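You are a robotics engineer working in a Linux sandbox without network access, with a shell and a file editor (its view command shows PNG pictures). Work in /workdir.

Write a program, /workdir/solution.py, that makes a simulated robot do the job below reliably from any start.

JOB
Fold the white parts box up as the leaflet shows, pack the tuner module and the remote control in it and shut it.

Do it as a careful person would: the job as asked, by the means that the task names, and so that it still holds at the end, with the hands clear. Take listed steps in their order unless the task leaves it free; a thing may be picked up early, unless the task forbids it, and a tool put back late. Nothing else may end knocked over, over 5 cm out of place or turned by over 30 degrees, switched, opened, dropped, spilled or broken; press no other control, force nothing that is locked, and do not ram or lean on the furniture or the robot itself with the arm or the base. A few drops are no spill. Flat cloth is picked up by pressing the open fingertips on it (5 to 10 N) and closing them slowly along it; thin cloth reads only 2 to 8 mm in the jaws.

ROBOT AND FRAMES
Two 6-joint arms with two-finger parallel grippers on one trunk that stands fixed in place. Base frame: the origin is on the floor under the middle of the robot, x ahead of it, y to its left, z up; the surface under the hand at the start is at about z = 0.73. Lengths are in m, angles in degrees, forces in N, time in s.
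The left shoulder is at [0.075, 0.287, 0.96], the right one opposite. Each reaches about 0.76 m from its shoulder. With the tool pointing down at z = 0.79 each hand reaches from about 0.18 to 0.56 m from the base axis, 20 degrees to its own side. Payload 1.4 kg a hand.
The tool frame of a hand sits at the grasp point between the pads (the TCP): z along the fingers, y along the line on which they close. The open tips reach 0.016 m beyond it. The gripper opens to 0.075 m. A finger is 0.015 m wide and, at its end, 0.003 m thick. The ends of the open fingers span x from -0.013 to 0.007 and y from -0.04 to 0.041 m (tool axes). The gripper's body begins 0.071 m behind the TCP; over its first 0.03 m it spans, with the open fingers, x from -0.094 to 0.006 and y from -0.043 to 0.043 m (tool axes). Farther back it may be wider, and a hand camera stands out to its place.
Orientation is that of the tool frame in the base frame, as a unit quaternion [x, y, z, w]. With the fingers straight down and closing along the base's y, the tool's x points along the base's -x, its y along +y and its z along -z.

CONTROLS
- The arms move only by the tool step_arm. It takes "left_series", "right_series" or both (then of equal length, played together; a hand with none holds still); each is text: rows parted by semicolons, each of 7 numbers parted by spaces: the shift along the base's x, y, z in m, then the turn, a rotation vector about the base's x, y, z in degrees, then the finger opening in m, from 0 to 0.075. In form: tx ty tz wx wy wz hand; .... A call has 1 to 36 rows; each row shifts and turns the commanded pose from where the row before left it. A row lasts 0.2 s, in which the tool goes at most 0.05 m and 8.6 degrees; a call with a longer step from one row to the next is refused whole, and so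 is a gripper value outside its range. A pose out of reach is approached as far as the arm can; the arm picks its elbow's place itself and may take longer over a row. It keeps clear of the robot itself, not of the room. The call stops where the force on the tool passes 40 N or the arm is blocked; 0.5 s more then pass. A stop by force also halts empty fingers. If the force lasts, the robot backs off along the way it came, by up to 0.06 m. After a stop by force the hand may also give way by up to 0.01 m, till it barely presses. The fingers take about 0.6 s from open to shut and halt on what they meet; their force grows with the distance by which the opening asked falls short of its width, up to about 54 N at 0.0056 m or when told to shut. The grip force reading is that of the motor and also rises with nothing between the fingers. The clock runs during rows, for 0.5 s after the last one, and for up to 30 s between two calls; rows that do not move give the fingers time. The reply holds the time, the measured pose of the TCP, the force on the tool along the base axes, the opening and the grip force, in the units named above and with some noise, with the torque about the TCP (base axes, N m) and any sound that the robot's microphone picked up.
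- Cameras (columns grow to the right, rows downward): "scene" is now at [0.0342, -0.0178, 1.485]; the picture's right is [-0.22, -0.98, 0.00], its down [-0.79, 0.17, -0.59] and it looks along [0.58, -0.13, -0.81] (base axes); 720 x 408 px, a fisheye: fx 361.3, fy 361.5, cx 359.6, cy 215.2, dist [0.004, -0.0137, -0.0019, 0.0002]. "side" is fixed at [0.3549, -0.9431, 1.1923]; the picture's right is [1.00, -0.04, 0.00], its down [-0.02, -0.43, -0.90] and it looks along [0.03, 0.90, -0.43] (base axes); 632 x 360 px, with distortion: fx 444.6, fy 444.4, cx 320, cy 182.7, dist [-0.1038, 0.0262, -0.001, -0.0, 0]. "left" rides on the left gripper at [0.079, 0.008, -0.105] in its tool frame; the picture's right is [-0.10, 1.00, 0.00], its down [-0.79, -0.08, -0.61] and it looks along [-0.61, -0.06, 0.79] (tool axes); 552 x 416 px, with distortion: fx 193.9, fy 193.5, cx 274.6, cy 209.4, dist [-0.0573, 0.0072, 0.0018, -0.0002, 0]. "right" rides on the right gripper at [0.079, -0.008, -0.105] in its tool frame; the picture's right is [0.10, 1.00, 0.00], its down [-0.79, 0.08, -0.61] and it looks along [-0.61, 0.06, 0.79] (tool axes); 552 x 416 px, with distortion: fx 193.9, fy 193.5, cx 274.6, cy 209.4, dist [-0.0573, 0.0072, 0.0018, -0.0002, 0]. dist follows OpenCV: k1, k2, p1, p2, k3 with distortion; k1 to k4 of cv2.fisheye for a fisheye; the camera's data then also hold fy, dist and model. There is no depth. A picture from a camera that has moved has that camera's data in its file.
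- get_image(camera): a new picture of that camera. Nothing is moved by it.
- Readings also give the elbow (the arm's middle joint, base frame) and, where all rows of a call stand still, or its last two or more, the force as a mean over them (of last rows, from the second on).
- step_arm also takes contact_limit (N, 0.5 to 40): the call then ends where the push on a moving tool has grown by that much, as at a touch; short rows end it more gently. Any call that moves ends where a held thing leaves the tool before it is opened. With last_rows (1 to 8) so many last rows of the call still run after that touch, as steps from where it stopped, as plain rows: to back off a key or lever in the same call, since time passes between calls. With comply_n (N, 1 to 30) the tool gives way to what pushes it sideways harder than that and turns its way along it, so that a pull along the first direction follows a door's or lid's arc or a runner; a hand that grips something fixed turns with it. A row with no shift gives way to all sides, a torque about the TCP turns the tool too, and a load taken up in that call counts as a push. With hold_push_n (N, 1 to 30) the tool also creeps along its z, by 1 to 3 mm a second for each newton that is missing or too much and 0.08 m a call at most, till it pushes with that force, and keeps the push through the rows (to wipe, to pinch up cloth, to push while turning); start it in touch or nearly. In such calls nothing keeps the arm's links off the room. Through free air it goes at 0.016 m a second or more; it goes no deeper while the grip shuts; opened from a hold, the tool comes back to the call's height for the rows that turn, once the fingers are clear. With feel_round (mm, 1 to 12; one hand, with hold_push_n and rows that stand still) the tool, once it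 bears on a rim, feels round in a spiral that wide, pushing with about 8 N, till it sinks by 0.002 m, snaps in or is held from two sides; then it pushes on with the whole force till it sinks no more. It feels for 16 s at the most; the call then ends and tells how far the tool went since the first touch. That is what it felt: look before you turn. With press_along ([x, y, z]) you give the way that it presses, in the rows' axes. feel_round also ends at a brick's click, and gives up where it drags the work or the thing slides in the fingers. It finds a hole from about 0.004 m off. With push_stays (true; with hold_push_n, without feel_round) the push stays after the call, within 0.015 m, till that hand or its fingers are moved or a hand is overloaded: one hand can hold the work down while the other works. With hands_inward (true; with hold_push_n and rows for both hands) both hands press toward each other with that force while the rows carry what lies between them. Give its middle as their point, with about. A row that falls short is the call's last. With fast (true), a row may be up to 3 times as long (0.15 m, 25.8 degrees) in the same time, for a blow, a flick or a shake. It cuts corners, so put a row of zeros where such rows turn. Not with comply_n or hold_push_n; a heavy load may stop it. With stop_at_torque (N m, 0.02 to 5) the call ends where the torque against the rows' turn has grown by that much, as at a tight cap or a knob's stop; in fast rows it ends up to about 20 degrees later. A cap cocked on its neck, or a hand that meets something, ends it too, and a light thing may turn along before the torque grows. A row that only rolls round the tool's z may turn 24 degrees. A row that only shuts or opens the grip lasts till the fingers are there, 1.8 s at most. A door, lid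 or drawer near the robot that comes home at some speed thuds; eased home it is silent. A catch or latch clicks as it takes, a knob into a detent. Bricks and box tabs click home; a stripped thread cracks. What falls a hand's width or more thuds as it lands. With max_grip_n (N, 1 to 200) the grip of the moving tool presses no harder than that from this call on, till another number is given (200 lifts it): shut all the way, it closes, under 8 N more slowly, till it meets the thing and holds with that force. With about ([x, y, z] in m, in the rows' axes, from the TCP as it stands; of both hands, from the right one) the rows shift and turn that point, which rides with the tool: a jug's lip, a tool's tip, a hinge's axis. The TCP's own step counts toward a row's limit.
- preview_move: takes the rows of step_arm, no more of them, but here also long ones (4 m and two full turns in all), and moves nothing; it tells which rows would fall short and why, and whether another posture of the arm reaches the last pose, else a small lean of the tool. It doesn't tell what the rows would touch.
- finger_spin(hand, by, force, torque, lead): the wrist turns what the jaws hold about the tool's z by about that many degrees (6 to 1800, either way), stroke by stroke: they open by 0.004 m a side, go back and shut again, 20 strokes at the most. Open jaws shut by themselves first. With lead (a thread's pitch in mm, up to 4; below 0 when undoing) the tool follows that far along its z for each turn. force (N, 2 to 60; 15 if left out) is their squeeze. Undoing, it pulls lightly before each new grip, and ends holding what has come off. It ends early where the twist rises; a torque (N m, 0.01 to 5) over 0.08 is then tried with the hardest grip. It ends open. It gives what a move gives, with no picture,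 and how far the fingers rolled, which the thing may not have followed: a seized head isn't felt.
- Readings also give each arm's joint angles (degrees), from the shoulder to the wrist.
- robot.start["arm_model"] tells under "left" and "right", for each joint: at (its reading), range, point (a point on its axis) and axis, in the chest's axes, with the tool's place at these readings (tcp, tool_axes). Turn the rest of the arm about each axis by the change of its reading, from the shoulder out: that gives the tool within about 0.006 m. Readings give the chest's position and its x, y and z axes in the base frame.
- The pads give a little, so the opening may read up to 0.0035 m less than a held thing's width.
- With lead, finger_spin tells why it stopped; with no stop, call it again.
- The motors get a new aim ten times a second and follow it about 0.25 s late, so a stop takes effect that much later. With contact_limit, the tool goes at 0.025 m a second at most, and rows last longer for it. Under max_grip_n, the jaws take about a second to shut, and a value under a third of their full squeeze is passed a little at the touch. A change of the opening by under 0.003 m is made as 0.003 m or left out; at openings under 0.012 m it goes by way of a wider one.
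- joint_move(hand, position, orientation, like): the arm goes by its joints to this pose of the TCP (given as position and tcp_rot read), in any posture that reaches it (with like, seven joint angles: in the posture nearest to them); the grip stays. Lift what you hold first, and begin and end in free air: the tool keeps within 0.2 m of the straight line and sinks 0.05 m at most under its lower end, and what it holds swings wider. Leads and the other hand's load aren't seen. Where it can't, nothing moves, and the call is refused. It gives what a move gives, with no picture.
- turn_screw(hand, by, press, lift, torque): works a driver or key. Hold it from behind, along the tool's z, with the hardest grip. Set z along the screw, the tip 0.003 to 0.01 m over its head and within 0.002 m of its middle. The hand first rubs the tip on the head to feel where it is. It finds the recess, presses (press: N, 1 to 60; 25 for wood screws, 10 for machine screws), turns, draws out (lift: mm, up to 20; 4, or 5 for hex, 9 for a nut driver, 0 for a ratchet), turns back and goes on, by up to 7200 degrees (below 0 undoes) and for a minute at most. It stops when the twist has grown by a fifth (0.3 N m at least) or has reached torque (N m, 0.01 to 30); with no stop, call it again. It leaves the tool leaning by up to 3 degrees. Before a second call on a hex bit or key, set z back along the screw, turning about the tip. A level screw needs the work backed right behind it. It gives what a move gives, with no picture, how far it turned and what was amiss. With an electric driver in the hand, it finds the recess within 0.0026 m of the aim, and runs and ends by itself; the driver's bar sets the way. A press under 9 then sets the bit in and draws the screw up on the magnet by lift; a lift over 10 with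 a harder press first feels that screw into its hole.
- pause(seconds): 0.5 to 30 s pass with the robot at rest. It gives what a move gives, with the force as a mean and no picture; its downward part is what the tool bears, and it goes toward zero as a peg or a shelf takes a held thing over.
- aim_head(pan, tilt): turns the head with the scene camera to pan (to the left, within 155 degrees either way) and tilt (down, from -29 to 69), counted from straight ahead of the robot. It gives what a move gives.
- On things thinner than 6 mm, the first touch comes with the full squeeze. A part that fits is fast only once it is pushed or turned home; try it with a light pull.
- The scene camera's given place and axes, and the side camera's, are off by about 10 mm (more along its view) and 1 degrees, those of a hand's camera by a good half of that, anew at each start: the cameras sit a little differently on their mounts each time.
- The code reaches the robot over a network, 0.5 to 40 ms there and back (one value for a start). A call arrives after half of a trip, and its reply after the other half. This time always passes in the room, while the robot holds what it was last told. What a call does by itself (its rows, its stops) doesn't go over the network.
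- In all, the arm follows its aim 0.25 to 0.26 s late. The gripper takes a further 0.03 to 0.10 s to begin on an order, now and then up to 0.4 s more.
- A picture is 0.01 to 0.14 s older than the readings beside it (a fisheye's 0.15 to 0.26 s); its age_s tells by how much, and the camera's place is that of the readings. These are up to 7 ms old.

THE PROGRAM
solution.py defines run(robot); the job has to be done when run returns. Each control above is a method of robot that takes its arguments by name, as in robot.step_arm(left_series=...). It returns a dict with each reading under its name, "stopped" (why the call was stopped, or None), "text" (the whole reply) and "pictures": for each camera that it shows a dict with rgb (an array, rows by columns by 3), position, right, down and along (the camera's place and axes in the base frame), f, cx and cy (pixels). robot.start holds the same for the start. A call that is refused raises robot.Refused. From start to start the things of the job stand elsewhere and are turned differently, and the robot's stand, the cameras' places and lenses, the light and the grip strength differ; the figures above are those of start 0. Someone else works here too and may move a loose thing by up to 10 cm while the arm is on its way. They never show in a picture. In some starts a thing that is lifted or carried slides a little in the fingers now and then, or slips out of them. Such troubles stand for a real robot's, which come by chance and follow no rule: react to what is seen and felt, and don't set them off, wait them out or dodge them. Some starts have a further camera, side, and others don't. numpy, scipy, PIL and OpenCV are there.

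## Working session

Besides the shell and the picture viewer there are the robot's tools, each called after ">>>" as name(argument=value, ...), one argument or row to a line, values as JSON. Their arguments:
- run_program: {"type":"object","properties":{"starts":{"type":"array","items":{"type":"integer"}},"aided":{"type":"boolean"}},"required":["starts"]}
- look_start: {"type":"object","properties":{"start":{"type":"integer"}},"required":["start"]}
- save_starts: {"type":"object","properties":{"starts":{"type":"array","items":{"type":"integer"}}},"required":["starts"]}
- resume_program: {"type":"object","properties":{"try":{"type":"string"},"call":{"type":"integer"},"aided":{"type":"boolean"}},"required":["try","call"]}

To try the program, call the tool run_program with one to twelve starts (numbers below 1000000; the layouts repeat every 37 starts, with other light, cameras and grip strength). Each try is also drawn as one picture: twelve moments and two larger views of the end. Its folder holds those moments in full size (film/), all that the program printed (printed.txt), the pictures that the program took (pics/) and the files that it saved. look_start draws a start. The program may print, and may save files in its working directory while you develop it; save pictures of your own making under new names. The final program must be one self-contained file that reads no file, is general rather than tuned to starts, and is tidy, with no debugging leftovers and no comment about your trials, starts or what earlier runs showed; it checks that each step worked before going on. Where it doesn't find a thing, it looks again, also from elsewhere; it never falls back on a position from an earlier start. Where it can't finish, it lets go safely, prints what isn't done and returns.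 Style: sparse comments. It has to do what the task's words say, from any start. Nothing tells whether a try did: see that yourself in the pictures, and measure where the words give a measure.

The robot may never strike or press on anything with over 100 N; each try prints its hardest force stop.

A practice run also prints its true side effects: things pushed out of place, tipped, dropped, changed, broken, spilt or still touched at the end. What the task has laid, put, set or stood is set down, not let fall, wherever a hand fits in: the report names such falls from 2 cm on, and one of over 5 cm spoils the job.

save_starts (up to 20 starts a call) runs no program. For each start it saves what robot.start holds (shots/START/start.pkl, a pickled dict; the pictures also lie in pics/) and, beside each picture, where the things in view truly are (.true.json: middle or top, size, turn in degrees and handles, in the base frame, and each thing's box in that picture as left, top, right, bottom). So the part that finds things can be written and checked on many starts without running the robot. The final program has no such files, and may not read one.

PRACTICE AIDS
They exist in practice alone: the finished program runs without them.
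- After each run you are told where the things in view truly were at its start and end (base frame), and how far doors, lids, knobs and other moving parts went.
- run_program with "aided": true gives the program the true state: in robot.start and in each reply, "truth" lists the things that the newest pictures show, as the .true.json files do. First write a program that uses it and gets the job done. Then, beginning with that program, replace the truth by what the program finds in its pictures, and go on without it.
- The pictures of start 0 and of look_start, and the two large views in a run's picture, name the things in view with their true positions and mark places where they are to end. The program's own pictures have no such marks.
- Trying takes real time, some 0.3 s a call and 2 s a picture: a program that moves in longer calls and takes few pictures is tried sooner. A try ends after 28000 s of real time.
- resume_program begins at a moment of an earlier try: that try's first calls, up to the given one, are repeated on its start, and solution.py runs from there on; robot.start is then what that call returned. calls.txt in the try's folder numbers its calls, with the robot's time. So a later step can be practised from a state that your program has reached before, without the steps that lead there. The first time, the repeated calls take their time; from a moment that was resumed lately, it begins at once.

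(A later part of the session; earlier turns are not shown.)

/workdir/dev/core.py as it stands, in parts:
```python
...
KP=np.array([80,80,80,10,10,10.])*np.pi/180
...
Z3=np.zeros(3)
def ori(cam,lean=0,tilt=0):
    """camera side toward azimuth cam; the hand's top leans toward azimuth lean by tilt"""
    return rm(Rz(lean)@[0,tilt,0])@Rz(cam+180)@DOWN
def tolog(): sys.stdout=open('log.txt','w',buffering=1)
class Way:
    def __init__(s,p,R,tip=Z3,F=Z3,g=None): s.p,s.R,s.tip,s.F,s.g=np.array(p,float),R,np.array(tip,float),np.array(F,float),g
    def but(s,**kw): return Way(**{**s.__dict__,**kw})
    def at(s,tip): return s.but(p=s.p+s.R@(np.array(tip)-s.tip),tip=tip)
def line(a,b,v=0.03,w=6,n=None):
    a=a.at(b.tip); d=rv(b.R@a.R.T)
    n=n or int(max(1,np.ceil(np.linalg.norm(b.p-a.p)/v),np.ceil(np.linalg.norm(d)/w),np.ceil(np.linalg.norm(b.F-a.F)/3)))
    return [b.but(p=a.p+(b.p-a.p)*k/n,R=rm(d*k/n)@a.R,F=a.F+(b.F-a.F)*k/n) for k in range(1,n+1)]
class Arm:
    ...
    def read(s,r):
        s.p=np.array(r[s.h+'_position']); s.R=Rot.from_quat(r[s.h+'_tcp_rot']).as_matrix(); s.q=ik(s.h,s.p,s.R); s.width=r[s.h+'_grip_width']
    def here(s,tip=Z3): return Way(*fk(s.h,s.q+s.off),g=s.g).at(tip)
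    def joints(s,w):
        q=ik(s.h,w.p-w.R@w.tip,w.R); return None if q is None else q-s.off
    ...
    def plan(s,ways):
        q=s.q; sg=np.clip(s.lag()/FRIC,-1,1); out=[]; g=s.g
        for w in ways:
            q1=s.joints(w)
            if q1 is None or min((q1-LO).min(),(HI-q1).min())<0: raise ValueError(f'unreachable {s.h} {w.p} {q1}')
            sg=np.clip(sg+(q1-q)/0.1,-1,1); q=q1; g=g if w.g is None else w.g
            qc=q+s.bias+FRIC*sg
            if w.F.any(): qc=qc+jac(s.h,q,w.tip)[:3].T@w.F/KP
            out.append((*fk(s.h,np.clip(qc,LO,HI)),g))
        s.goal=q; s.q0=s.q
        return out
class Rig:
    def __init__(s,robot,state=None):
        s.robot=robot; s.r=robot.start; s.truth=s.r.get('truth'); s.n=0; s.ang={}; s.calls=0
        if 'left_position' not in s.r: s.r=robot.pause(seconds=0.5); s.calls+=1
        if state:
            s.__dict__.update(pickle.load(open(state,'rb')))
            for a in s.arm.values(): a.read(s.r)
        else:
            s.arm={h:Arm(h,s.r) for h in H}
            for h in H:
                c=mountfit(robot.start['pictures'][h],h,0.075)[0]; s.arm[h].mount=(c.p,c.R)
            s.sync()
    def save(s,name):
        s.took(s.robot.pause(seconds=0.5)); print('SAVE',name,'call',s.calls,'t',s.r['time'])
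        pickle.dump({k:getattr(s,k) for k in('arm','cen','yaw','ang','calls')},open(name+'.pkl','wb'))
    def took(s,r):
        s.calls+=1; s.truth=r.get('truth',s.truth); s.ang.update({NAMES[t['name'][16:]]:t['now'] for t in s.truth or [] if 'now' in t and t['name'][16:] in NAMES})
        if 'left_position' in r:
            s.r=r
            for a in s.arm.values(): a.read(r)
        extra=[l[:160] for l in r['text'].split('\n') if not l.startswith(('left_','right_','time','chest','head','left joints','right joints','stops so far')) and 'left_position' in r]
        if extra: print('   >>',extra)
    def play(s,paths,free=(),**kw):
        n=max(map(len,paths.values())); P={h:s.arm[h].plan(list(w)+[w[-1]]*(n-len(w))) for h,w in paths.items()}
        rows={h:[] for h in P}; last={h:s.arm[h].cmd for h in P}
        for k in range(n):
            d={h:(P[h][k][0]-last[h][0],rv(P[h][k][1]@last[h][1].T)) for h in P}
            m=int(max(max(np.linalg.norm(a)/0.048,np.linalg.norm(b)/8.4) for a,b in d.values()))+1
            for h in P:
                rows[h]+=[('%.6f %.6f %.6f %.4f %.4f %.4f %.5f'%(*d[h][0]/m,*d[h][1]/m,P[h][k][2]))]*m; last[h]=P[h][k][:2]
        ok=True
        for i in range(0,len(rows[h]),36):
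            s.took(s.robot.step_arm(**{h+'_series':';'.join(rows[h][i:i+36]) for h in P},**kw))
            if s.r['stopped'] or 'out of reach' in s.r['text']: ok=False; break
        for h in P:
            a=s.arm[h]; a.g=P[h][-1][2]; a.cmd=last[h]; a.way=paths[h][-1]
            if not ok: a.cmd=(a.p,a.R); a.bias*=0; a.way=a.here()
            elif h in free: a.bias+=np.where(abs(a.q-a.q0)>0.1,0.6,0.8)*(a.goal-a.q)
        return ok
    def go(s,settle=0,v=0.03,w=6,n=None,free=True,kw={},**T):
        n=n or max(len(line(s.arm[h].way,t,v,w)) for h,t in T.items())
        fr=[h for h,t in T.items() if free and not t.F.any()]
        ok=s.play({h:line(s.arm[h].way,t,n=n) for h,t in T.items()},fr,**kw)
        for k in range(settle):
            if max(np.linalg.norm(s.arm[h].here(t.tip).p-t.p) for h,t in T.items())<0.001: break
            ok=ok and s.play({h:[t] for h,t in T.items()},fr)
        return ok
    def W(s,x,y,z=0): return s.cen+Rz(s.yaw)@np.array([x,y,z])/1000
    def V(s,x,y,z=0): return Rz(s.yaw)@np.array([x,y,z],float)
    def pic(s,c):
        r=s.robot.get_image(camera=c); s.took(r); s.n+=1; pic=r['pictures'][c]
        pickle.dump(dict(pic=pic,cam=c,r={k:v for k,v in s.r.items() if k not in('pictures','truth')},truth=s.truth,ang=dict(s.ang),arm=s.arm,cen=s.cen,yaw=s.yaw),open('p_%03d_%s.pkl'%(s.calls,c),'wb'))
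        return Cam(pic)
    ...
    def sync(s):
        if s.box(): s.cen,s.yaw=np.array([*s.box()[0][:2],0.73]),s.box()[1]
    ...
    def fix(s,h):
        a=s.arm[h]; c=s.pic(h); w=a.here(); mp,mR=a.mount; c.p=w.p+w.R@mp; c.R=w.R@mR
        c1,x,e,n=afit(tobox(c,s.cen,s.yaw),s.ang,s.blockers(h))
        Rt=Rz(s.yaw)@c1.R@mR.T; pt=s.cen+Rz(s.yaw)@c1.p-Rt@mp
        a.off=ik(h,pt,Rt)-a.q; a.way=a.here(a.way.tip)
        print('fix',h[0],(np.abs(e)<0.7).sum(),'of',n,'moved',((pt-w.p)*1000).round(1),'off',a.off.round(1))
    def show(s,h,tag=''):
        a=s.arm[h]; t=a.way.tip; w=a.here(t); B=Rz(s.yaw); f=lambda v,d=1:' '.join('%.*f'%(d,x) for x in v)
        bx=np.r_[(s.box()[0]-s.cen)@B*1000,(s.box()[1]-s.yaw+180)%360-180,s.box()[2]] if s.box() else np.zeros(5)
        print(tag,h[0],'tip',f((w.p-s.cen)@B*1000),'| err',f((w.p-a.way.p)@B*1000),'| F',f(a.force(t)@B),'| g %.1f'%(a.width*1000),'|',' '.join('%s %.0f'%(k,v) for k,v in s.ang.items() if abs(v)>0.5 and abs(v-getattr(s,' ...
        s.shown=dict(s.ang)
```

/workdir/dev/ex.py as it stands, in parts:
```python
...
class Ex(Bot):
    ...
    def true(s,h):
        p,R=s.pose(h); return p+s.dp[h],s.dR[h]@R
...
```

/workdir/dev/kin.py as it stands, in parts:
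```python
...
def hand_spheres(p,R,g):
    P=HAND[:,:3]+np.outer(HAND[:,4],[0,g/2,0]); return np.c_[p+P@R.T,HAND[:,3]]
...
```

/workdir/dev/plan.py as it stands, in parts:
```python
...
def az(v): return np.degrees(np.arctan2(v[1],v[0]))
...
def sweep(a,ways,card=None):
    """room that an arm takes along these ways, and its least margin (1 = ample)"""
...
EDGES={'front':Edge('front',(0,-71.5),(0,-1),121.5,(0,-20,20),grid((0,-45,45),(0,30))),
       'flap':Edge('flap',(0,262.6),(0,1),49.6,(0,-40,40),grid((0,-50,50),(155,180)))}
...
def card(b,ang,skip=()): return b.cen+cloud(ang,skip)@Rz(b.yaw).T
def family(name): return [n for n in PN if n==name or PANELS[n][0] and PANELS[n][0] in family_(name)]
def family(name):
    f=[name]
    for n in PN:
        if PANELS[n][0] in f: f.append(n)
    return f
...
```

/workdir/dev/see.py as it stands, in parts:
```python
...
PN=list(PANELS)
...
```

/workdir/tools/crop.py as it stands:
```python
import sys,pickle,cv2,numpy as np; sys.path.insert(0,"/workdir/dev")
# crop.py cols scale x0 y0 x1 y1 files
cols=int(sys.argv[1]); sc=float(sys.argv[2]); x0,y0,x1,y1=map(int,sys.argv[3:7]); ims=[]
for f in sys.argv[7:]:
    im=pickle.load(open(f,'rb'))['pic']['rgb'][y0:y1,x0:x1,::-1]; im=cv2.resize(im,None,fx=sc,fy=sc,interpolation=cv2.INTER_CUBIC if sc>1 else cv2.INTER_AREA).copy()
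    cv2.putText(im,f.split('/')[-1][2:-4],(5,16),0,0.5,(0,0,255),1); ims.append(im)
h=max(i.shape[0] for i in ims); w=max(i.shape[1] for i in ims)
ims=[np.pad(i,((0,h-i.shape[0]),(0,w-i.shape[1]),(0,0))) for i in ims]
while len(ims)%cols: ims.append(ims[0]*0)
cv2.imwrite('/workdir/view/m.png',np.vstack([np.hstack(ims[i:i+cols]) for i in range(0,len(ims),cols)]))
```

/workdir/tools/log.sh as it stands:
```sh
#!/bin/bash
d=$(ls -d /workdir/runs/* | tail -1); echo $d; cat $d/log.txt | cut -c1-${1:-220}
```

View /workdir/start0/pics/000_scene.png

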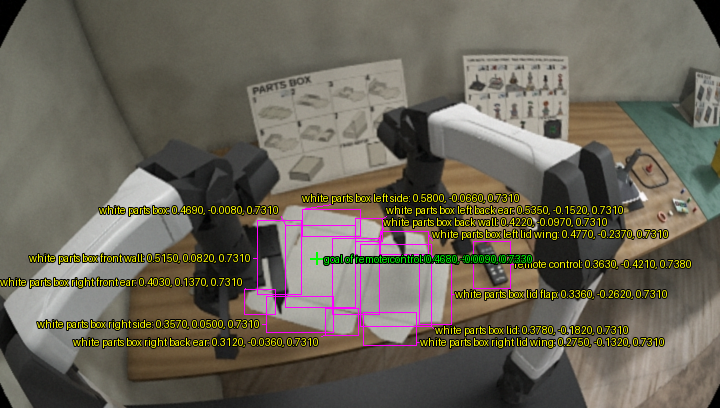

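```bash
cd /workdir; python - <<'E'
import re
s=open('dev/core.py').read()
s=s.replace("def __init__(s,p,R,tip=Z3,F=Z3,g=None): s.p,s.R,s.tip,s.F,s.g=np.array(p,float),R,np.array(tip,float),np.array(F,float),g",
"def __init__(s,p,R,tip=Z3,F=Z3,g=None,M=Z3): s.p,s.R,s.tip,s.F,s.g,s.M=np.array(p,float),R,np.array(tip,float),np.array(F,float),g,np.array(M,float)")
s=s.replace("def at(s,tip): return s.but(p=s.p+s.R@(np.array(tip)-s.tip),tip=tip)","def at(s,tip): d=s.R@(np.array(tip)-s.tip); return s.but(p=s.p+d,tip=tip,M=s.M-np.cross(d,s.F))")
s=s.replace("F=a.F+(b.F-a.F)*k/n) for k","F=a.F+(b.F-a.F)*k/n,M=a.M+(b.M-a.M)*k/n) for k")
s=s.replace("if w.F.any(): qc=qc+jac(s.h,q,w.tip)[:3].T@w.F/KP","if w.F.any() or w.M.any(): qc=qc+jac(s.h,q,w.tip).T@np.r_[w.F,w.M]/KP")
open('dev/core.py','w').write(s)
s=open('dev/plan.py').read()
s=s.replace("def family(name): return [n for n in PN if n==name or PANELS[n][0] and PANELS[n][0] in family_(name)]\n","")
s+='''
def pinchway(b,E,key,d,phi,g,N=0,M=0,z=3,ask=None):
    """one fingertip on the parent panel, d inside the crease; the hand leans inward by phi"""
    along,side,pitch=key; e=b.V(*E.e); cam=az(e*side); R=rm(-e*phi)@ori(cam,cam,pitch); s=np.sign((R.T@b.V(*E.u))[1])
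    return Way(b.W(*((E.c+E.e*along-E.u*d)[:2]),z),R,[0.006*np.sign(pitch),-s*g/2000,0.015],[0,0,-N],g/1000 if ask is None else ask,-e*M)
'''
open('dev/plan.py','w').write(s)
E
cat > dev/off.py <<'E'
from plan import *
def offline(n):
    d=pickle.load(open(f'/workdir/shots/{n}/start.pkl','rb')); b=Rig.__new__(Rig); b.arm={h:Arm(h,d) for h in H}; b.ang={}
    T={t['name']:t for c in('scene','side','left','right') if c in d['pictures'] for t in (lambda j:j if isinstance(j,list) else j.get('things',j))(json.load(open(f'/workdir/shots/{n}/pics/000_{c}.true.json')))}
    b.T=T; b.d=d; t=T['white parts box']; b.cen=np.array([*t['centre'][:2],0.73]); b.yaw=t['yaw']; return b
E
cat > /tmp/f1.py <<'E'
import sys; sys.path.insert(0,'/workdir/dev')
from off import *
def best(b,E,phi,hands=H):
    out=(-99,None)
    for h in hands:
        for key in itertools.product(E.along,(1,-1),(-30,-15,0.01,15,30)):
            ws=[pinchway(b,E,key,12,-2.5,75,20),pinchway(b,E,key,12,phi/2,65,20),pinchway(b,E,key,20,phi,30,20)]
            S,m=sweep(b.arm[h],ws); v=min(m,1)-abs(key[2])/1000-abs(key[0])/5000
            if v>out[0]: out=(v,h[0],key)
    return out
for n in range(37):
    b=offline(n)
    print(n,b.cen[:2].round(2),round(b.yaw),' | '.join(e+' '+' '.join('%.1f'%best(b,EDGES[e],p)[0] for p in(30,45)) for e in('sideR','sideL','wingR','wingL','flap')))
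b=offline(0)
for e in('sideR','sideL','wingR','wingL','flap'): print(e,best(b,EDGES[e],45))
E
python /tmp/f1.py
```

```text
0 [ 0.47 -0.01] 152 sideR 1.0 1.0 | sideL 1.0 1.0 | wingR 1.0 1.0 | wingL 1.0 1.0 | flap 1.0 1.0
1 [0.41 0.19] 145 sideR 1.0 1.0 | sideL 1.0 1.0 | wingR -1.7 -1.7 | wingL 1.0 1.0 | flap 0.5 0.3
2 [0.37 0.1 ] 134 sideR 1.0 0.9 | sideL 1.0 1.0 | wingR -1.2 -1.2 | wingL 0.5 -0.5 | flap -1.1 -1.1
3 [0.4  0.12] 177 sideR 1.0 1.0 | sideL 1.0 1.0 | wingR 1.0 1.0 | wingL 1.0 1.0 | flap 1.0 1.0
4 [0.44 0.01] -7 sideR 0.7 0.7 | sideL 1.0 1.0 | wingR -9.0 -9.0 | wingL 1.0 -1.4 | flap 1.0 1.0
5 [0.44 0.11] 165 sideR 1.0 1.0 | sideL -1.2 -1.2 | wingR 1.0 1.0 | wingL 1.0 1.0 | flap 1.0 1.0
6 [0.51 0.2 ] 153 sideR 1.0 -1.0 | sideL -9.0 -9.0 | wingR 1.0 1.0 | wingL 1.0 1.0 | flap 1.0 1.0
7 [0.39 0.02] 176 sideR 1.0 1.0 | sideL 1.0 1.0 | wingR 1.0 1.0 | wingL 1.0 1.0 | flap 1.0 1.0
8 [ 0.45 -0.05] -135 sideR 1.0 1.0 | sideL 1.0 1.0 | wingR -1.3 -1.0 | wingL -9.0 -9.0 | flap 0.9 0.9
9 [0.52 0.1 ] 152 sideR 1.0 0.3 | sideL -3.6 -3.6 | wingR 1.0 1.0 | wingL 1.0 1.0 | flap 1.0 1.0
10 [0.46 0.04] 146 sideR 1.0 1.0 | sideL 1.0 1.0 | wingR 0.5 0.2 | wingL 1.0 1.0 | flap 1.0 0.9
11 [0.43 0.12] -175 sideR 1.0 1.0 | sideL 1.0 1.0 | wingR 1.0 -0.1 | wingL -1.1 -1.1 | flap 1.0 1.0
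12 [0.33 0.15] -146 sideR 0.7 0.7 | sideL 1.0 1.0 | wingR 1.0 1.0 | wingL 1.0 1.0 | flap 1.0 1.0
13 [0.51 0.07] 163 sideR 1.0 -1.1 | sideL -2.2 -2.2 | wingR 1.0 1.0 | wingL 1.0 1.0 | flap 1.0 1.0
14 [ 0.46 -0.01] -8 sideR 0.5 0.2 | sideL 1.0 1.0 | wingR -9.0 -9.0 | wingL 1.0 -2.3 | flap 1.0 1.0
15 [0.52 0.06] 168 sideR 0.8 -1.3 | sideL -9.0 -9.0 | wingR 1.0 0.6 | wingL 0.7 0.7 | flap 1.0 1.0
16 [ 0.48 -0.04] 176 sideR 1.0 -0.1 | sideL -9.0 -9.0 | wingR 1.0 -0.1 | wingL 0.1 0.1 | flap 1.0 1.0
17 [0.41 0.08] 162 sideR 1.0 1.0 | sideL 1.0 1.0 | wingR 0.5 0.3 | wingL 1.0 1.0 | flap 1.0 1.0
18 [0.5  0.07] -166 sideR 1.0 0.8 | sideL 0.5 -0.1 | wingR -4.4 -1.1 | wingL -9.0 -9.0 | flap 1.0 1.0
19 [0.48 0.03] 141 sideR 1.0 1.0 | sideL 1.0 1.0 | wingR 1.0 0.9 | wingL 1.0 1.0 | flap 1.0 1.0
20 [ 0.5  -0.02] -164 sideR 1.0 0.4 | sideL -1.6 -1.6 | wingR -1.8 -1.1 | wingL -9.0 -9.0 | flap 1.0 1.0
21 [ 0.43 -0.01] 179 sideR 1.0 1.0 | sideL 0.6 0.6 | wingR 1.0 0.7 | wingL 1.0 1.0 | flap 1.0 1.0
22 [0.34 0.12] -169 sideR 0.4 0.3 | sideL 1.0 1.0 | wingR 1.0 1.0 | wingL 1.0 1.0 | flap 1.0 1.0
23 [ 0.32 -0.01] -18 sideR 1.0 1.0 | sideL 0.4 -0.1 | wingR 1.0 1.0 | wingL 1.0 0.7 | flap 1.0 1.0
24 [0.39 0.04] -160 sideR 1.0 1.0 | sideL 1.0 1.0 | wingR 1.0 -1.4 | wingL -3.9 -3.9 | flap 1.0 1.0
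25 [0.32 0.01] 10 sideR 1.0 1.0 | sideL -1.4 -1.4 | wingR 1.0 1.0 | wingL -1.4 -1.4 | flap 1.0 1.0
26 [0.42 0.02] 170 sideR 1.0 1.0 | sideL 1.0 1.0 | wingR 1.0 1.0 | wingL 1.0 1.0 | flap 1.0 1.0
27 [ 0.39 -0.07] 3 sideR 1.0 1.0 | sideL 1.0 1.0 | wingR 1.0 1.0 | wingL 1.0 0.9 | flap 1.0 1.0
28 [0.42 0.06] -4 sideR 0.8 0.8 | sideL 1.0 1.0 | wingR 1.0 1.0 | wingL 1.0 0.0 | flap 1.0 1.0
29 [0.48 0.1 ] 162 sideR 1.0 0.5 | sideL -2.7 -2.7 | wingR 1.0 1.0 | wingL 1.0 1.0 | flap 1.0 1.0
30 [0.5  0.12] -172 sideR 1.0 -0.1 | sideL -9.0 -9.0 | wingR 0.5 -1.3 | wingL -9.0 -9.0 | flap 1.0 1.0
31 [0.36 0.18] -3 sideR 1.0 1.0 | sideL 0.5 0.5 | wingR 1.0 1.0 | wingL 0.9 0.9 | flap 1.0 1.0
32 [0.51 0.13] 157 sideR 0.6 -1.5 | sideL -3.4 -3.4 | wingR 1.0 1.0 | wingL 1.0 1.0 | flap 1.0 1.0
33 [0.35 0.  ] 3 sideR 1.0 1.0 | sideL 0.2 -1.0 | wingR 1.0 1.0 | wingL 0.1 -0.1 | flap 1.0 1.0
34 [0.31 0.01] -26 sideR 1.0 1.0 | sideL 0.1 -0.1 | wingR 1.0 1.0 | wingL 1.0 0.9 | flap 1.0 1.0
35 [ 0.5  -0.04] 12 sideR -1.4 -1.4 | sideL 1.0 -1.2 | wingR 1.0 1.0 | wingL 1.0 1.0 | flap 1.0 1.0
36 [0.32 0.04] 26 sideR 1.0 1.0 | sideL 0.5 -0.1 | wingR 0.5 -0.5 | wingL -2.1 -2.1 | flap 0.5 -0.1
sideR (0.976, 'r', (45, 1, 15))
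sideL (0.97, 'r', (0, -1, 30))
wingR (0.99799, 'r', (-10, 1, 0.01))
wingL (0.99999, 'r', (0, -1, 0.01))
flap (0.985, 'r', (0, -1, 15))
```

```bash
cd /workdir; cat > solution.py <<'E'
import sys; sys.path.insert(0,'/workdir/dev')
from plan import *
def run(robot):
    tolog(); b=Rig(robot); h='right'; a=b.arm[h]
    b.go(left=Way([0.3,0.35,0.95],DOWN))
    E=EDGES['flap']; key=(0,-1,15); w=lambda *x,**k:pinchway(b,E,key,*x,**k)
    d=20
    b.go(right=w(d,-2.5,75,z=60),settle=1); b.fix(h)
    b.go(right=w(d,-2.5,75,z=20),settle=2); b.fix(h); b.go(right=w(d,-2.5,75,z=8),settle=2); b.show(h,'hover')
    b.save('s0')
    b.play({h:[w(d,-2.5,75,z=z) for z in(5,3,2)]+[w(d,-2.5,75,N=N,M=-0.3) for N in(4,8,12,16,20,23)]}); b.show(h,'down'); b.pic(h)
    b.play({h:[w(d,-2.5,70,N=23,M=-0.3,ask=0)]},max_grip_n=12); b.show(h,'grip'); b.pic(h)
    def span(phi): 
        t=np.radians(phi); return d*np.cos(t)+np.sqrt(E.L**2-(d*np.sin(t))**2)
    b.play({h:[w(d,p,span(p),N=20,M=0.25,ask=0) for p in np.arange(4,46,8)]},max_grip_n=12); b.show(h,'turn'); b.pic(h); b.pic('side')
    b.took(robot.pause(seconds=1)); b.show(h,'wait')
    g=a.width*1000
    b.play({h:[w(d,44,x,N=20) for x in(g+5,g+15,75,75)]},max_grip_n=200); b.show(h,'open')
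    b.go(right=w(d,20,75,z=60)); b.show(h,'up'); b.pic(h)
E
```

```text
(no output)
```

>>> run_program(
  starts=[0],
  aided=true,
)

```text
start 0: the program ran to its end; ended at 19 s after 21 calls; force stops 0; side effects: none; picture: runs/021_start0/film.png
truly, at the start (base frame, m): white parts box middle [0.469, -0.008, 0.731], turned 152.0 degrees; tuner module middle [0.459, 0.279, 0.738], turned -118.0 degrees; white parts box inside top [0.468, -0.009, 0.733], turned 152.0 degrees; remote control middle [0.363, -0.421, 0.738], turned -89.0 degrees; white parts box lid middle [0.378, -0.182, 0.731], turned to 0.0 degrees (shut 90.0, open 0.0); white parts box lid flap middle [0.336, -0.262, 0.731], turned to -0.0 degrees (shut 90.0, open 0.0); white parts box right lid wing middle [0.275, -0.132, 0.731], turned to 0.0 degrees (shut 90.0, open 0.0); white parts box back wall middle [0.422, -0.097, 0.731], turned to -0.0 degrees (shut 90.0, open 0.0); white parts box left lid wing middle [0.477, -0.237, 0.731], turned to 0.0 degrees (shut 90.0, open 0.0); white parts box right back ear middle [0.312, -0.036, 0.731], turned to 0.0 degrees (shut 90.0, open 0.0); white parts box left back ear middle [0.535, -0.152, 0.731], turned to 0.0 degrees (shut 90.0, open 0.0); white parts box right side middle [0.357, 0.05, 0.731], turned to -0.0 degrees (shut 90.0, open 0.0); white parts box right front ear middle [0.403, 0.137, 0.731], turned to -0.0 degrees (shut 90.0, open 0.0); white parts box left side middle [0.58, -0.066, 0.731], turned to 0.0 degrees (shut 90.0, open 0.0); white parts box front wall middle [0.515, 0.082, 0.731], turned to -0.0 degrees (shut 90.0, open 0.0); white parts box wall top middle [0.53, 0.11, 0.731], turned to -0.0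 degrees (shut 90.0, open 0.0)
truly, at the end (base frame, m): white parts box middle [0.468, -0.011, 0.732], turned 152.0 degrees; tuner module middle [0.459, 0.279, 0.738], turned -118.0 degrees; white parts box inside top [0.467, -0.012, 0.733], turned 152.0 degrees; remote control middle [0.363, -0.421, 0.738], turned -89.0 degrees; white parts box lid flap middle [0.334, -0.265, 0.733], turned to 4.3 degrees (shut 90.0, open 0.0); white parts box lid middle [0.376, -0.185, 0.731], turned to 0.0 degrees (shut 90.0, open 0.0); white parts box left lid wing middle [0.476, -0.24, 0.732], turned to 0.1 degrees (shut 90.0, open 0.0); white parts box right lid wing middle [0.274, -0.135, 0.732], turned to 0.2 degrees (shut 90.0, open 0.0); white parts box back wall middle [0.421, -0.1, 0.732], turned to -0.0 degrees (shut 90.0, open 0.0); white parts box left back ear middle [0.533, -0.155, 0.732], turned to -0.0 degrees (shut 90.0, open 0.0); white parts box right back ear middle [0.311, -0.039, 0.732], turned to -0.0 degrees (shut 90.0, open 0.0); white parts box left side middle [0.579, -0.069, 0.732], turned to 0.0 degrees (shut 90.0, open 0.0); white parts box right side middle [0.356, 0.048, 0.732], turned to 0.0 degrees (shut 90.0, open 0.0); white parts box right front ear middle [0.402, 0.134, 0.732], turned to 0.0 degrees (shut 90.0, open 0.0); green magnet ring middle [0.338, -0.586, 0.745], turned -78.0 degrees; spacer ring middle [0.438, -0.585, 0.745], turned -90.0 degrees
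truly, parts that move: white parts box lid turns from 90 (shut) to 0 (open) degrees: 0 at the start, 0 to 0 on the way, 0 at the end; white parts box lid flap turns from 90 (shut) to 0 (open) degrees: -0 at the start, -0 to 4.3 on the way, 4.3 at the end; white parts box right lid wing turns from 90 (shut) to 0 (open) degrees: 0 at the start, 0 to 0.2 on the way, 0.2 at the end; white parts box back wall turns from 90 (shut) to 0 (open) degrees: -0 at the start, -0.1 to -0 on the way, -0 at the end; white parts box left lid wing turns from 90 (shut) to 0 (open) degrees: 0 at the start, 0 to 0.1 on the way, 0.1 at the end; white parts box right back ear turns from 90 (shut) to 0 (open) degrees: 0 at the start, 0 to 0 on the way, -0 at the end; white parts box left back ear turns from 90 (shut) to 0 (open) degrees: 0 at the start, 0 to 0 on the way, -0 at the end; white parts box right side turns from 90 (shut) to 0 (open) degrees: -0 at the start, -0 to -0 on the way, 0 at the end
```

```bash
cd /workdir; tools/log.sh
```

```text
/workdir/runs/021_start0
fix r 126 of 146 moved [-2.1 -1.  -3.2] off [ 0.6  1.8 -1.6  1.8  0.9 -1.7]
fix r 110 of 123 moved [0.4 1.2 2.1] off [ 0.9  1.4 -1.8  2.5  1.  -1.7]
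hover r tip 0.4 243.6 8.6 | err 0.4 1.0 0.6 | F 0.4 0.7 2.6 | g 75.2 |  | box 
SAVE s0 call 10 t 9.7
down r tip 3.2 247.3 -0.0 | err 3.2 4.7 -3.0 | F 1.3 0.9 -14.3 | g 74.4 |  | box 
grip r tip 3.5 247.5 -0.7 | err 3.5 4.9 -3.7 | F 0.7 -1.3 -20.3 | g 68.4 |  | box 
turn r tip 4.7 239.1 -5.9 | err 4.7 -3.5 -8.9 | F -0.7 0.3 -15.6 | g 48.0 | flap 4 | box 
wait r tip 4.1 229.8 -14.6 | err 4.1 -12.8 -17.6 | F -0.9 1.0 -13.9 | g 18.0 |  | box 0 4 2 0 0
open r tip 3.7 244.9 -1.7 | err 3.7 2.3 -4.7 | F -0.4 0.1 -18.4 | g 74.0 |  | box 0 4 2 0 0
up r tip -1.0 242.9 60.8 | err -1.0 0.3 0.8 | F 0.1 -0.1 -0.5 | g 75.2 |  | box -1 3 2 0 0
```

```bash
cd /workdir; python tools/crop.py 2 1.3 40 60 520 400 runs/021_start0/p_*.pkl; ls runs/021_start0/p_*
```

```text
runs/021_start0/p_004_right.pkl
runs/021_start0/p_006_right.pkl
runs/021_start0/p_012_right.pkl
runs/021_start0/p_014_right.pkl
runs/021_start0/p_016_right.pkl
runs/021_start0/p_017_side.pkl
runs/021_start0/p_021_right.pkl
```

View /workdir/view/m.png

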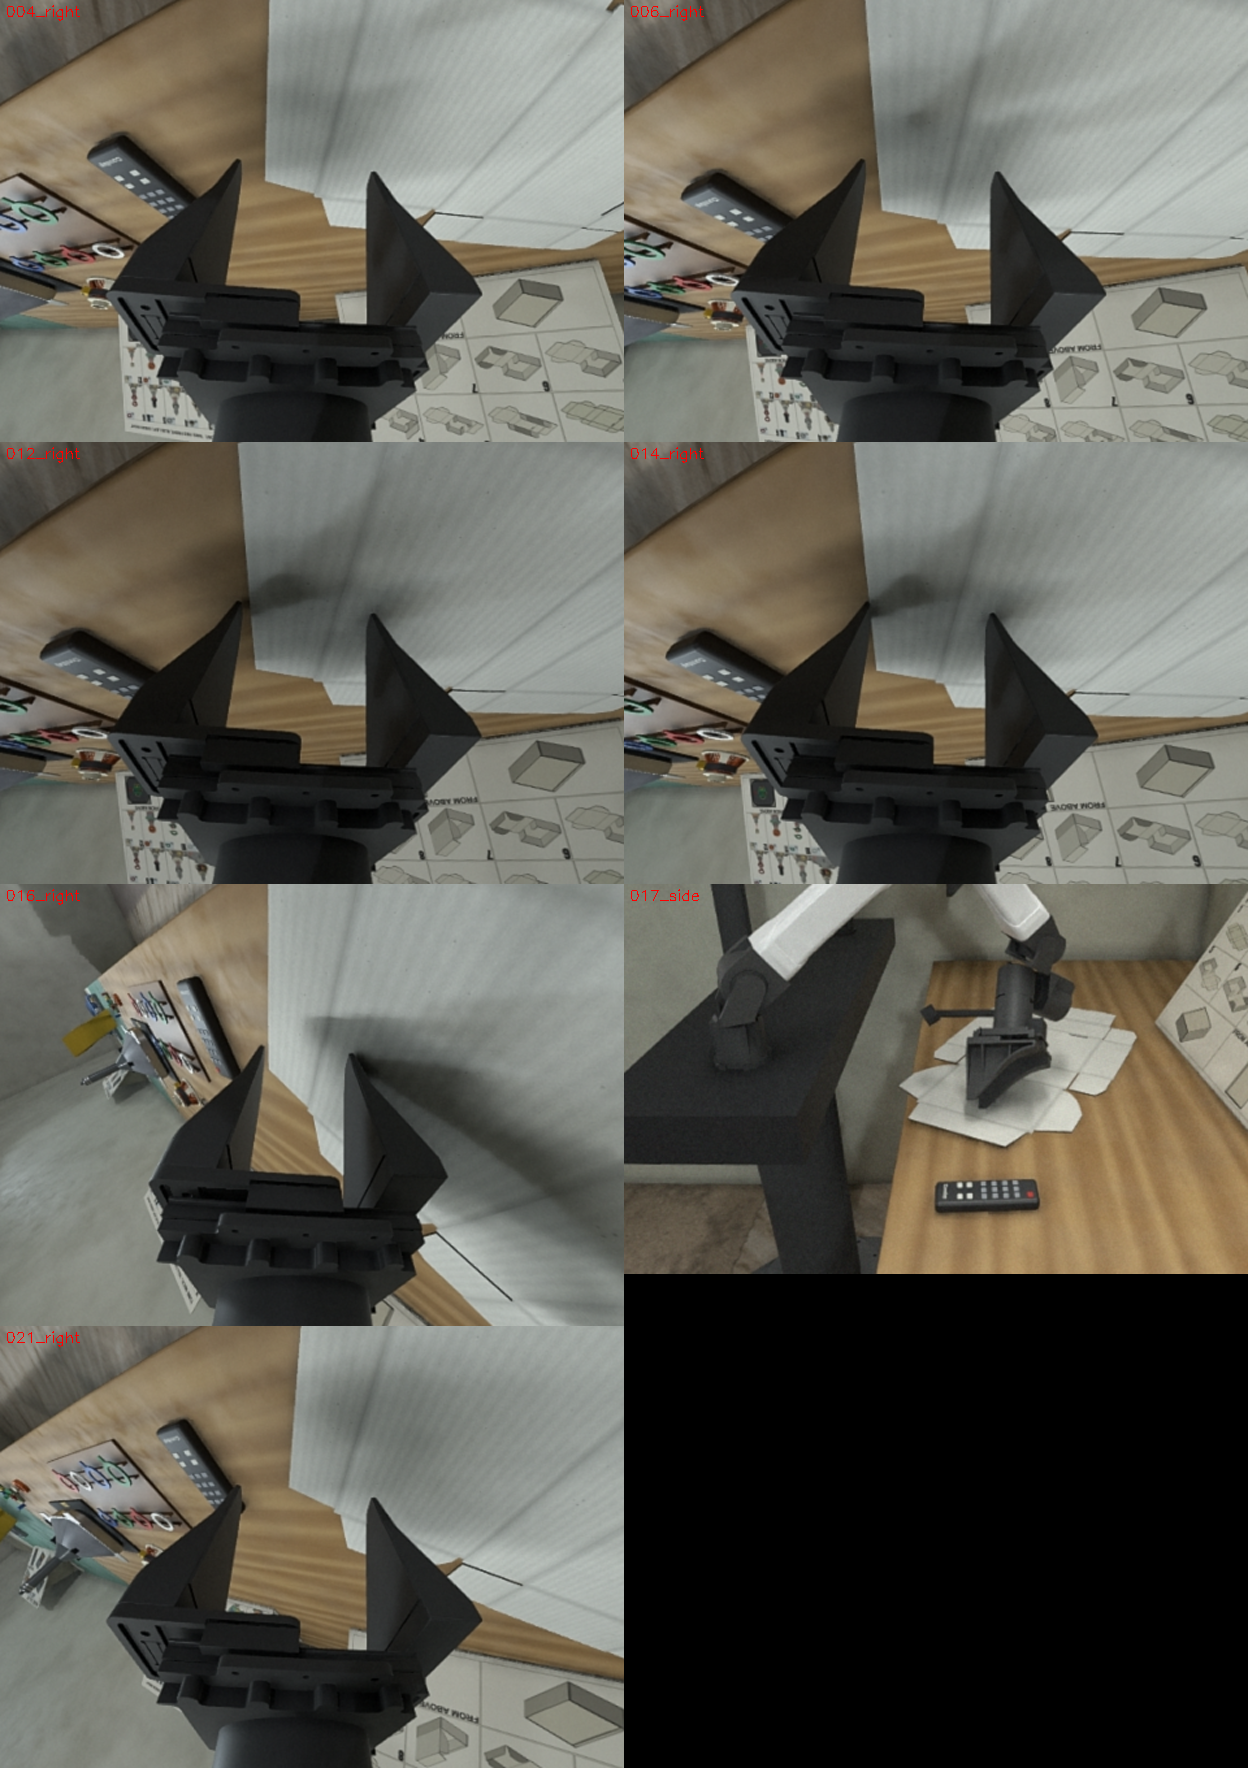

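```bash
cd /workdir; cat >> dev/plan.py <<'E'
def pinch(b,h,E,key,d,th0,phi1,P=14,N=24,step=8,close=None):
    a=b.arm[h]; w=lambda *x,**k:pinchway(b,E,key,*x,**k); phi0=-2.5 if th0<15 else 0; hh=E.L*np.sin(np.radians(th0)); M0=-0.3 if th0<15 else 0
    def span(phi):
        t=np.radians(phi); return d*np.cos(t)+np.sqrt(max(E.L**2-(hh+d*np.sin(t))**2,0))
    b.play({h:[w(d,phi0,75,z=z) for z in(5,3,2)]+[w(d,phi0,75,N=x,M=M0*x/N) for x in np.linspace(4,N,5)]}); b.show(h,'down')
    b.play({h:[w(d,phi0,span(0),N=N,M=M0,ask=0)]},max_grip_n=P); b.show(h,'grip')
    ph=np.linspace(phi0,phi1,int(np.ceil((phi1-phi0)/step))+1)[1:]
    b.play({h:[w(d,p,span(p),N=N-3,M=0.25,ask=0) for p in ph]},max_grip_n=P); b.show(h,'turn')
def unpinch(b,h,E,key,d,phi1,N=20):
    a=b.arm[h]; w=lambda *x,**k:pinchway(b,E,key,*x,**k); g=a.width*1000
    b.play({h:[w(d,phi1,min(x,75),N=N) for x in(g+8,g+20,g+35)]+[w(d,p,75,N=n) for p,n in zip(np.linspace(phi1,0,6)[1:],np.linspace(N,4,5))]+[w(d,0,75,z=8)]*2},max_grip_n=200); b.show(h,'open')
E
cat > solution.py <<'E'
import sys; sys.path.insert(0,'/workdir/dev')
from plan import *
def run(robot):
    tolog(); b=Rig(robot,'/workdir/runs/021_start0/s0.pkl'); h='right'; a=b.arm[h]
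    E=EDGES['flap']; key=(0,-1,15); w=lambda *x,**k:pinchway(b,E,key,*x,**k)
    for phi,P,N in((22,18,28),(36,16,26),(44,14,24),(44,14,24)):
        th=b.ang['flap']; d=min(69-E.L*np.cos(np.radians(th)),30); print('stage',th,d)
        b.go(right=w(d,-2.5,75,z=10),settle=1); b.sync(); b.fix(h); b.go(right=w(d,-2.5,75,z=8),settle=2); b.show(h,'hover')
        pinch(b,h,E,key,d,th,phi,P,N); b.pic(h)
        unpinch(b,h,E,key,d,phi)
E
```

```text
(no output)
```

>>> resume_program(
  try="021_start0",
  call=10,
  aided=true,
)

```text
start 0: the program ran to its end; ended at 54 s after 41 calls; force stops 0; side effects: none; picture: runs/022_start0/film.png
truly, at the start (base frame, m): white parts box middle [0.469, -0.008, 0.731], turned 152.0 degrees; tuner module middle [0.459, 0.279, 0.738], turned -118.0 degrees; white parts box inside top [0.468, -0.009, 0.733], turned 152.0 degrees; remote control middle [0.363, -0.421, 0.738], turned -89.0 degrees; white parts box lid middle [0.378, -0.182, 0.731], turned to 0.0 degrees (shut 90.0, open 0.0); white parts box lid flap middle [0.336, -0.262, 0.731], turned to -0.0 degrees (shut 90.0, open 0.0); white parts box right lid wing middle [0.275, -0.132, 0.731], turned to 0.0 degrees (shut 90.0, open 0.0); white parts box back wall middle [0.422, -0.097, 0.731], turned to -0.0 degrees (shut 90.0, open 0.0); white parts box left lid wing middle [0.477, -0.237, 0.731], turned to 0.0 degrees (shut 90.0, open 0.0); white parts box right back ear middle [0.312, -0.036, 0.731], turned to 0.0 degrees (shut 90.0, open 0.0); white parts box left back ear middle [0.535, -0.152, 0.731], turned to 0.0 degrees (shut 90.0, open 0.0); white parts box right side middle [0.357, 0.05, 0.731], turned to -0.0 degrees (shut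 90.0, open 0.0); white parts box right front ear middle [0.403, 0.137, 0.731], turned to -0.0 degrees (shut 90.0, open 0.0); white parts box left side middle [0.58, -0.066, 0.731], turned to 0.0 degrees (shut 90.0, open 0.0); white parts box front wall middle [0.515, 0.082, 0.731], turned to -0.0 degrees (shut 90.0, open 0.0); white parts box wall top middle [0.53, 0.11, 0.731], turned to -0.0 degrees (shut 90.0, open 0.0)
truly, at the end (base frame, m): white parts box middle [0.469, -0.007, 0.731], turned 152.0 degrees; tuner module middle [0.459, 0.279, 0.738], turned -118.0 degrees; white parts box inside top [0.468, -0.008, 0.733], turned 152.0 degrees; remote control middle [0.363, -0.421, 0.738], turned -89.0 degrees; white parts box lid flap middle [0.341, -0.25, 0.753], turned to 60.2 degrees (shut 90.0, open 0.0); white parts box lid middle [0.377, -0.181, 0.731], turned to -0.0 degrees (shut 90.0, open 0.0); white parts box left lid wing middle [0.476, -0.236, 0.732], turned to 0.2 degrees (shut 90.0, open 0.0); white parts box right lid wing middle [0.275, -0.13, 0.732], turned to 0.3 degrees (shut 90.0, open 0.0); white parts box back wall middle [0.422, -0.096, 0.731], turned to -0.0 degrees (shut 90.0, open 0.0); white parts box left back ear middle [0.534, -0.152, 0.732], turned to 0.2 degrees (shut 90.0, open 0.0); white parts box right back ear middle [0.312, -0.035, 0.732], turned to -0.0 degrees (shut 90.0, open 0.0); white parts box left side middle [0.58, -0.066, 0.732], turned to 0.0 degrees (shut 90.0, open 0.0); white parts box right side middle [0.357, 0.052, 0.732], turned to 0.0 degrees (shut 90.0, open 0.0); white parts box right front ear middle [0.403, 0.138, 0.732], turned to 0.0 degrees (shut 90.0, open 0.0); green magnet ring middle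 [0.338, -0.586, 0.745], turned -78.0 degrees; spacer ring middle [0.438, -0.585, 0.745], turned -90.0 degrees
truly, parts that move: white parts box lid turns from 90 (shut) to 0 (open) degrees: 0 at the start, 0 to 0 on the way, -0 at the end; white parts box lid flap turns from 90 (shut) to 0 (open) degrees: -0 at the start, -0 to 123.8 on the way, 60.2 at the end; white parts box right lid wing turns from 90 (shut) to 0 (open) degrees: 0 at the start, 0 to 0.3 on the way, 0.3 at the end; white parts box back wall turns from 90 (shut) to 0 (open) degrees: -0 at the start, -0.1 to -0 on the way, -0 at the end; white parts box left lid wing turns from 90 (shut) to 0 (open) degrees: 0 at the start, 0 to 0.2 on the way, 0.2 at the end; white parts box right back ear turns from 90 (shut) to 0 (open) degrees: 0 at the start, 0 to 0 on the way, -0 at the end; white parts box left back ear turns from 90 (shut) to 0 (open) degrees: 0 at the start, 0 to 0.2 on the way, 0.2 at the end; white parts box right side turns from 90 (shut) to 0 (open) degrees: -0 at the start, -0 to -0 on the way, 0 at the end
```

```bash
cd /workdir; tools/log.sh
```

```text
/workdir/runs/022_start0
stage -0.0 19.4
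fix r 107 of 120 moved [ 0.4 -0.  -0.3] off [ 1.   1.3 -1.4  1.7  1.1 -1.7]
hover r tip -0.6 243.4 8.0 | err -0.6 0.2 0.0 | F -0.2 -0.1 -0.7 | g 75.2 |  | box 
down r tip 5.5 249.0 -1.2 | err 5.5 5.8 -4.2 | F 0.9 0.9 -20.4 | g 75.2 |  | box 
grip r tip 5.9 249.7 -2.0 | err 5.9 6.5 -5.0 | F 0.4 -0.4 -22.8 | g 66.8 |  | box 
turn r tip 4.9 249.8 -3.8 | err 4.9 6.6 -6.8 | F 0.3 0.8 -20.6 | g 52.4 | flap 30 | box 
open r tip 0.4 244.5 9.0 | err 0.4 1.3 1.0 | F 0.2 0.5 3.2 | g 75.2 | flap 11 | box 
stage 10.9 20.294847850256396
fix r 107 of 119 moved [ 0.1  0.  -0.1] off [ 1.   1.3 -1.3  1.6  1.2 -1.6]
hover r tip -0.1 242.1 7.9 | err -0.1 -0.2 -0.1 | F 0.1 0.1 0.8 | g 75.2 |  | box 
down r tip 5.5 249.7 -1.1 | err 5.5 7.4 -4.1 | F 0.9 0.5 -18.9 | g 74.8 |  | box 
grip r tip 5.3 247.7 -0.4 | err 5.3 5.4 -3.4 | F 0.4 -1.3 -22.7 | g 66.0 |  | box 1 3 2 0 0
turn r tip 7.1 246.8 -5.0 | err 7.1 4.5 -8.0 | F -0.4 0.1 -18.5 | g 50.4 | flap 55 | box 
open r tip -1.1 243.8 10.4 | err -1.1 1.4 2.4 | F -0.1 -0.4 0.9 | g 74.4 | flap 27 | box 1 -3 2 0 0
stage 27.1 24.845444891288125
fix r 102 of 118 moved [-0.8 -1.   0.7] off [ 0.6  1.3 -1.7  2.4  0.8 -1.9]
hover r tip -1.6 236.9 9.3 | err -1.6 -0.9 1.3 | F -0.4 -0.8 -2.9 | g 74.4 |  | box 
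down r tip 4.0 242.8 0.1 | err 4.0 5.1 -2.9 | F 0.6 1.5 -17.7 | g 74.8 |  | box 
grip r tip 3.8 243.3 -0.5 | err 3.8 5.6 -3.5 | F 0.3 -0.1 -22.0 | g 67.6 |  | box 
turn r tip 6.0 244.5 -2.9 | err 6.0 6.7 -5.9 | F -0.2 -0.2 -18.0 | g 42.8 | flap 94 | box 
open r tip 0.8 242.1 7.9 | err 0.8 4.4 -0.1 | F -0.0 -0.4 2.0 | g 74.4 | flap 46 | box 
stage 46.1 30
fix r 101 of 121 moved [-1.  -1.   1.7] off [ 0.4  1.  -1.9  3.3  0.6 -1.8]
hover r tip -1.1 231.5 8.9 | err -1.1 -1.1 0.9 | F 0.4 1.3 4.5 | g 74.4 |  | box 
down r tip 0.9 237.2 1.7 | err 0.9 4.6 -1.3 | F 0.4 0.6 -20.4 | g 74.8 |  | box 
grip r tip 3.3 238.3 0.3 | err 3.3 5.7 -2.7 | F 0.3 -1.2 -25.6 | g 63.2 | flap 49 | box 
turn r tip 3.3 235.9 4.8 | err 3.3 3.3 1.8 | F -0.4 0.2 -19.9 | g 31.6 | flap 124 | box 
open r tip -2.6 231.4 10.5 | err -2.6 -1.2 2.5 | F 0.2 0.3 1.5 | g 74.8 | flap 60 | box 
```

```bash
cd /workdir; python - <<'E'
s=open('dev/core.py').read()
s=s.replace("""        if 'left_position' not in s.r: s.r=robot.pause(seconds=0.5); s.calls+=1
        if state:
            s.__dict__.update(pickle.load(open(state,'rb')))""","""        if state:
            s.__dict__.update(pickle.load(open('/workdir/runs/%s/st/%d.pkl'%state,'rb')))""")
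s=s.replace("""    def save(s,name):
        s.took(s.robot.pause(seconds=0.5)); print('SAVE',name,'call',s.calls,'t',s.r['time'])
        pickle.dump({k:getattr(s,k) for k in('arm','cen','yaw','ang','calls')},open(name+'.pkl','wb'))
""","""    def save(s):
        os.makedirs('st',exist_ok=True); pickle.dump({k:v for k,v in s.__dict__.items() if k not in('robot','r','truth')},open('st/%d.pkl'%s.calls,'wb'))
""")
s=s.replace("import sys\n","import sys,os\n")
s=s.replace("        return ok\n    def go(","        s.save()\n        return ok\n    def go(")
s=s.replace("print(tag,h[0],'tip'","print(s.calls,tag,h[0],'tip'")
s=s.replace("        print('fix',h[0],","        if (np.abs(e)<0.7).sum()<0.5*n or np.linalg.norm(pt-w.p)>0.006: print('fix',h[0],")
open('dev/core.py','w').write(s)
s=open('dev/plan.py').read()
s=s[:s.index('def pinch(b,h')]
open('dev/plan.py','w').write(s)
E
cat > dev/ops.py <<'E'
from plan import *
PARK={h:ik(h,[0.30,s*0.34,0.94],DOWN) for h,s in zip(H,(1,-1))}
def raised(h,q,dz):
    """the posture whose wrist is dz higher, as nearly as the joints allow"""
    q=q.copy(); a=q[1:4].sum()
    for k in range(4):
        w=lambda q:fk(h,q,full=True)[2][2]; rad=Rz(q[0]*(1 if h=='right' else -1))[:,0]
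        J=np.array([(w(q+np.eye(6)[j]*0.01)-w(q))/0.01 for j in(1,2)]).T
        q[1:3]+=np.linalg.solve([rad@J,J[2]],[0,dz/4]); q[2]=max(q[2],25)
    q[3]=np.clip(a-q[1]-q[2],LO[3]+4,HI[3]-4); return q
def lowest(h,q): S=hand_spheres(*fk(h,q),0.075); return (S[:,2]-S[:,3]).min()
def route(h,q0,q1,z):
    """postures from q0 to q1: up, across with the hand above z, and down"""
    def above(q):
        for k in range(2): q=raised(h,q,max(z-lowest(h,q),0))
        return q
    a,c=above(q0),above(q1); n=int(np.abs(c-a).max()/3)+1
    return [q0+(a-q0)*t for t in np.linspace(0,1,8)[1:]]+[above(a+(c-a)*t) for t in np.linspace(0,1,n+1)[1:]]+[c+(q1-c)*t for t in np.linspace(0,1,8)[1:]]
def thin(ways,start,v=0.028,w=6):
    out=[start]
    for x,nxt in zip(ways,ways[1:]):
        if np.linalg.norm(nxt.p-out[-1].p)>v or np.linalg.norm(rv(nxt.R@out[-1].R.T))>w: out.append(x)
    return out[1:]+[ways[-1]]
def travel(b,z=0.09,**T):
    P={}
    for h,t in T.items():
        a=b.arm[h]; t=Way(*fk(h,PARK[h]+a.off),g=0.075) if t is None else t
        if np.abs(a.joints(t)-a.q).max()<1.5 and t.g==a.g: continue
        Q=route(h,a.q+a.off,a.joints(t)+a.off,TABLE+z); P[h]=thin([Way(*fk(h,q),g=a.g if k<7 else t.g) for k,q in enumerate(Q)],a.here())[:-1]+[t]
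    return b.play(P,free=P) if P else True
def other(h): return H[1-H.index(h)]
def aim(b,h,way,z=0.09):
    """comes to this pose in free air, corrected by the hand's camera"""
    travel(b,z,**{h:way}); b.sync(); b.fix(h)
def plan_pinch(b,E,phi):
    best=(-99,); still=card(b,b.ang,family(E.name))
    for h in H:
        for key in itertools.product(E.along,(1,-1),(-30,-15,15,30)):
            w=lambda *x:pinchway(b,E,key,*x)
            S,m=sweep(b.arm[h],[w(12,-2.5,75,24),w(12,phi/2,65,24),w(20,phi,30,24),w(45,phi,25,24)],still); v=min(m,1.5)-abs(key[2])/100-abs(key[0])/200+0.1*(b.__dict__.get('last')==h)
            if v>best[0]: best=(v,h,key,m)
    b.last=best[1]; return best[1:]
def gripfor(E,d,phi,th):
    """opening at which the outer finger holds the panel at th"""
    f,t=np.radians([phi,th])
    if th<90+phi: return d*np.cos(f)+E.L*np.cos(t-f)+1.5
    return (d*np.sin(t)+3)/np.sin(t-f)
def pinch(b,h,E,key,d,th0,phi1,P,N,top=None):
    a=b.arm[h]; w=lambda *x,**k:pinchway(b,E,key,*x,**k); phi0=-2.5 if th0<15 else 0; hh=E.L*np.sin(np.radians(th0)); M0=-0.3 if th0<15 else 0
    def span(phi):
        t=np.radians(phi); return d*np.cos(t)+np.sqrt(max(E.L**2-(hh+d*np.sin(t))**2,0))
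    b.play({h:[w(d,phi0,75,z=z) for z in(5,3,2)]+[w(d,phi0,75,N=x,M=M0*x/N) for x in np.linspace(4,N,5)]})
    ph=np.linspace(phi0,phi1,int(np.ceil((phi1-phi0)/7.5))+1)[1:]; ask=0 if top is None else gripfor(E,d,phi1,top)/1000
    rows=[w(d,phi0,span(0),N=N,M=M0,ask=ask)]*3+[w(d,p,max(span(p),ask*1000),N=N-3,M=0.25,ask=ask) for p in ph]
    if top is not None: rows+=[w(d,phi1,g,N=N-3,M=0.25,ask=ask) for g in np.linspace(max(span(phi1),ask*1000),ask*1000,5)]
    b.play({h:rows},max_grip_n=P); b.show(h,'turn ask %.1f'%(ask*1000)); g=a.width*1000; mx=b.ang[E.name]
    b.play({h:[w(d,phi1,min(x,75),N=20) for x in(g+8,g+20,g+35)]+[w(d,p,75,N=n) for p,n in zip(np.linspace(phi1,0,6)[1:],np.linspace(20,4,5))]+[w(d,0,75,z=8)]*2},max_grip_n=200); b.show(h,'open')
    return mx
def fold(b,name,tops):
    E=EDGES[name]; h,key,m=plan_pinch(b,E,45); print(name,h,key,round(m,2)); w=lambda *x,**k:pinchway(b,E,key,*x,**k)
    travel(b,**{other(h):None}); th=b.ang[name]; aim(b,h,w(12,-2.5,75,z=75))
    for top in tops:
        th=b.ang[name]; d=min(69-E.L*np.cos(np.radians(th))-3*np.sin(np.radians(th)),48)
        b.go(**{h:w(d,-2.5,75,z=12)},settle=1); b.sync(); b.fix(h); b.go(**{h:w(d,-2.5,75,z=8)},settle=2)
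        mx=pinch(b,h,E,key,d,th,34 if th<5 else 45,16,28,top); print('   from %.0f d %.0f max %.0f set %.0f  ratio %.2f'%(th,d,mx,b.ang[name],b.ang[name]/mx))
    b.go(**{h:w(d,0,75,z=75)})
E
cat > solution.py <<'E'
import sys; sys.path.insert(0,'/workdir/dev')
from ops import *
def run(robot):
    tolog(); b=Rig(robot); b.ang={n:0 for n in PN}
    travel(b,left=None,right=None)
    fold(b,'sideR',(None,130,140))
    fold(b,'sideL',(None,130,140))
    fold(b,'wingL',(None,130,170))
    fold(b,'flap',(None,130,170))
    travel(b,left=None,right=None)
E
```

```text
(no output)
```

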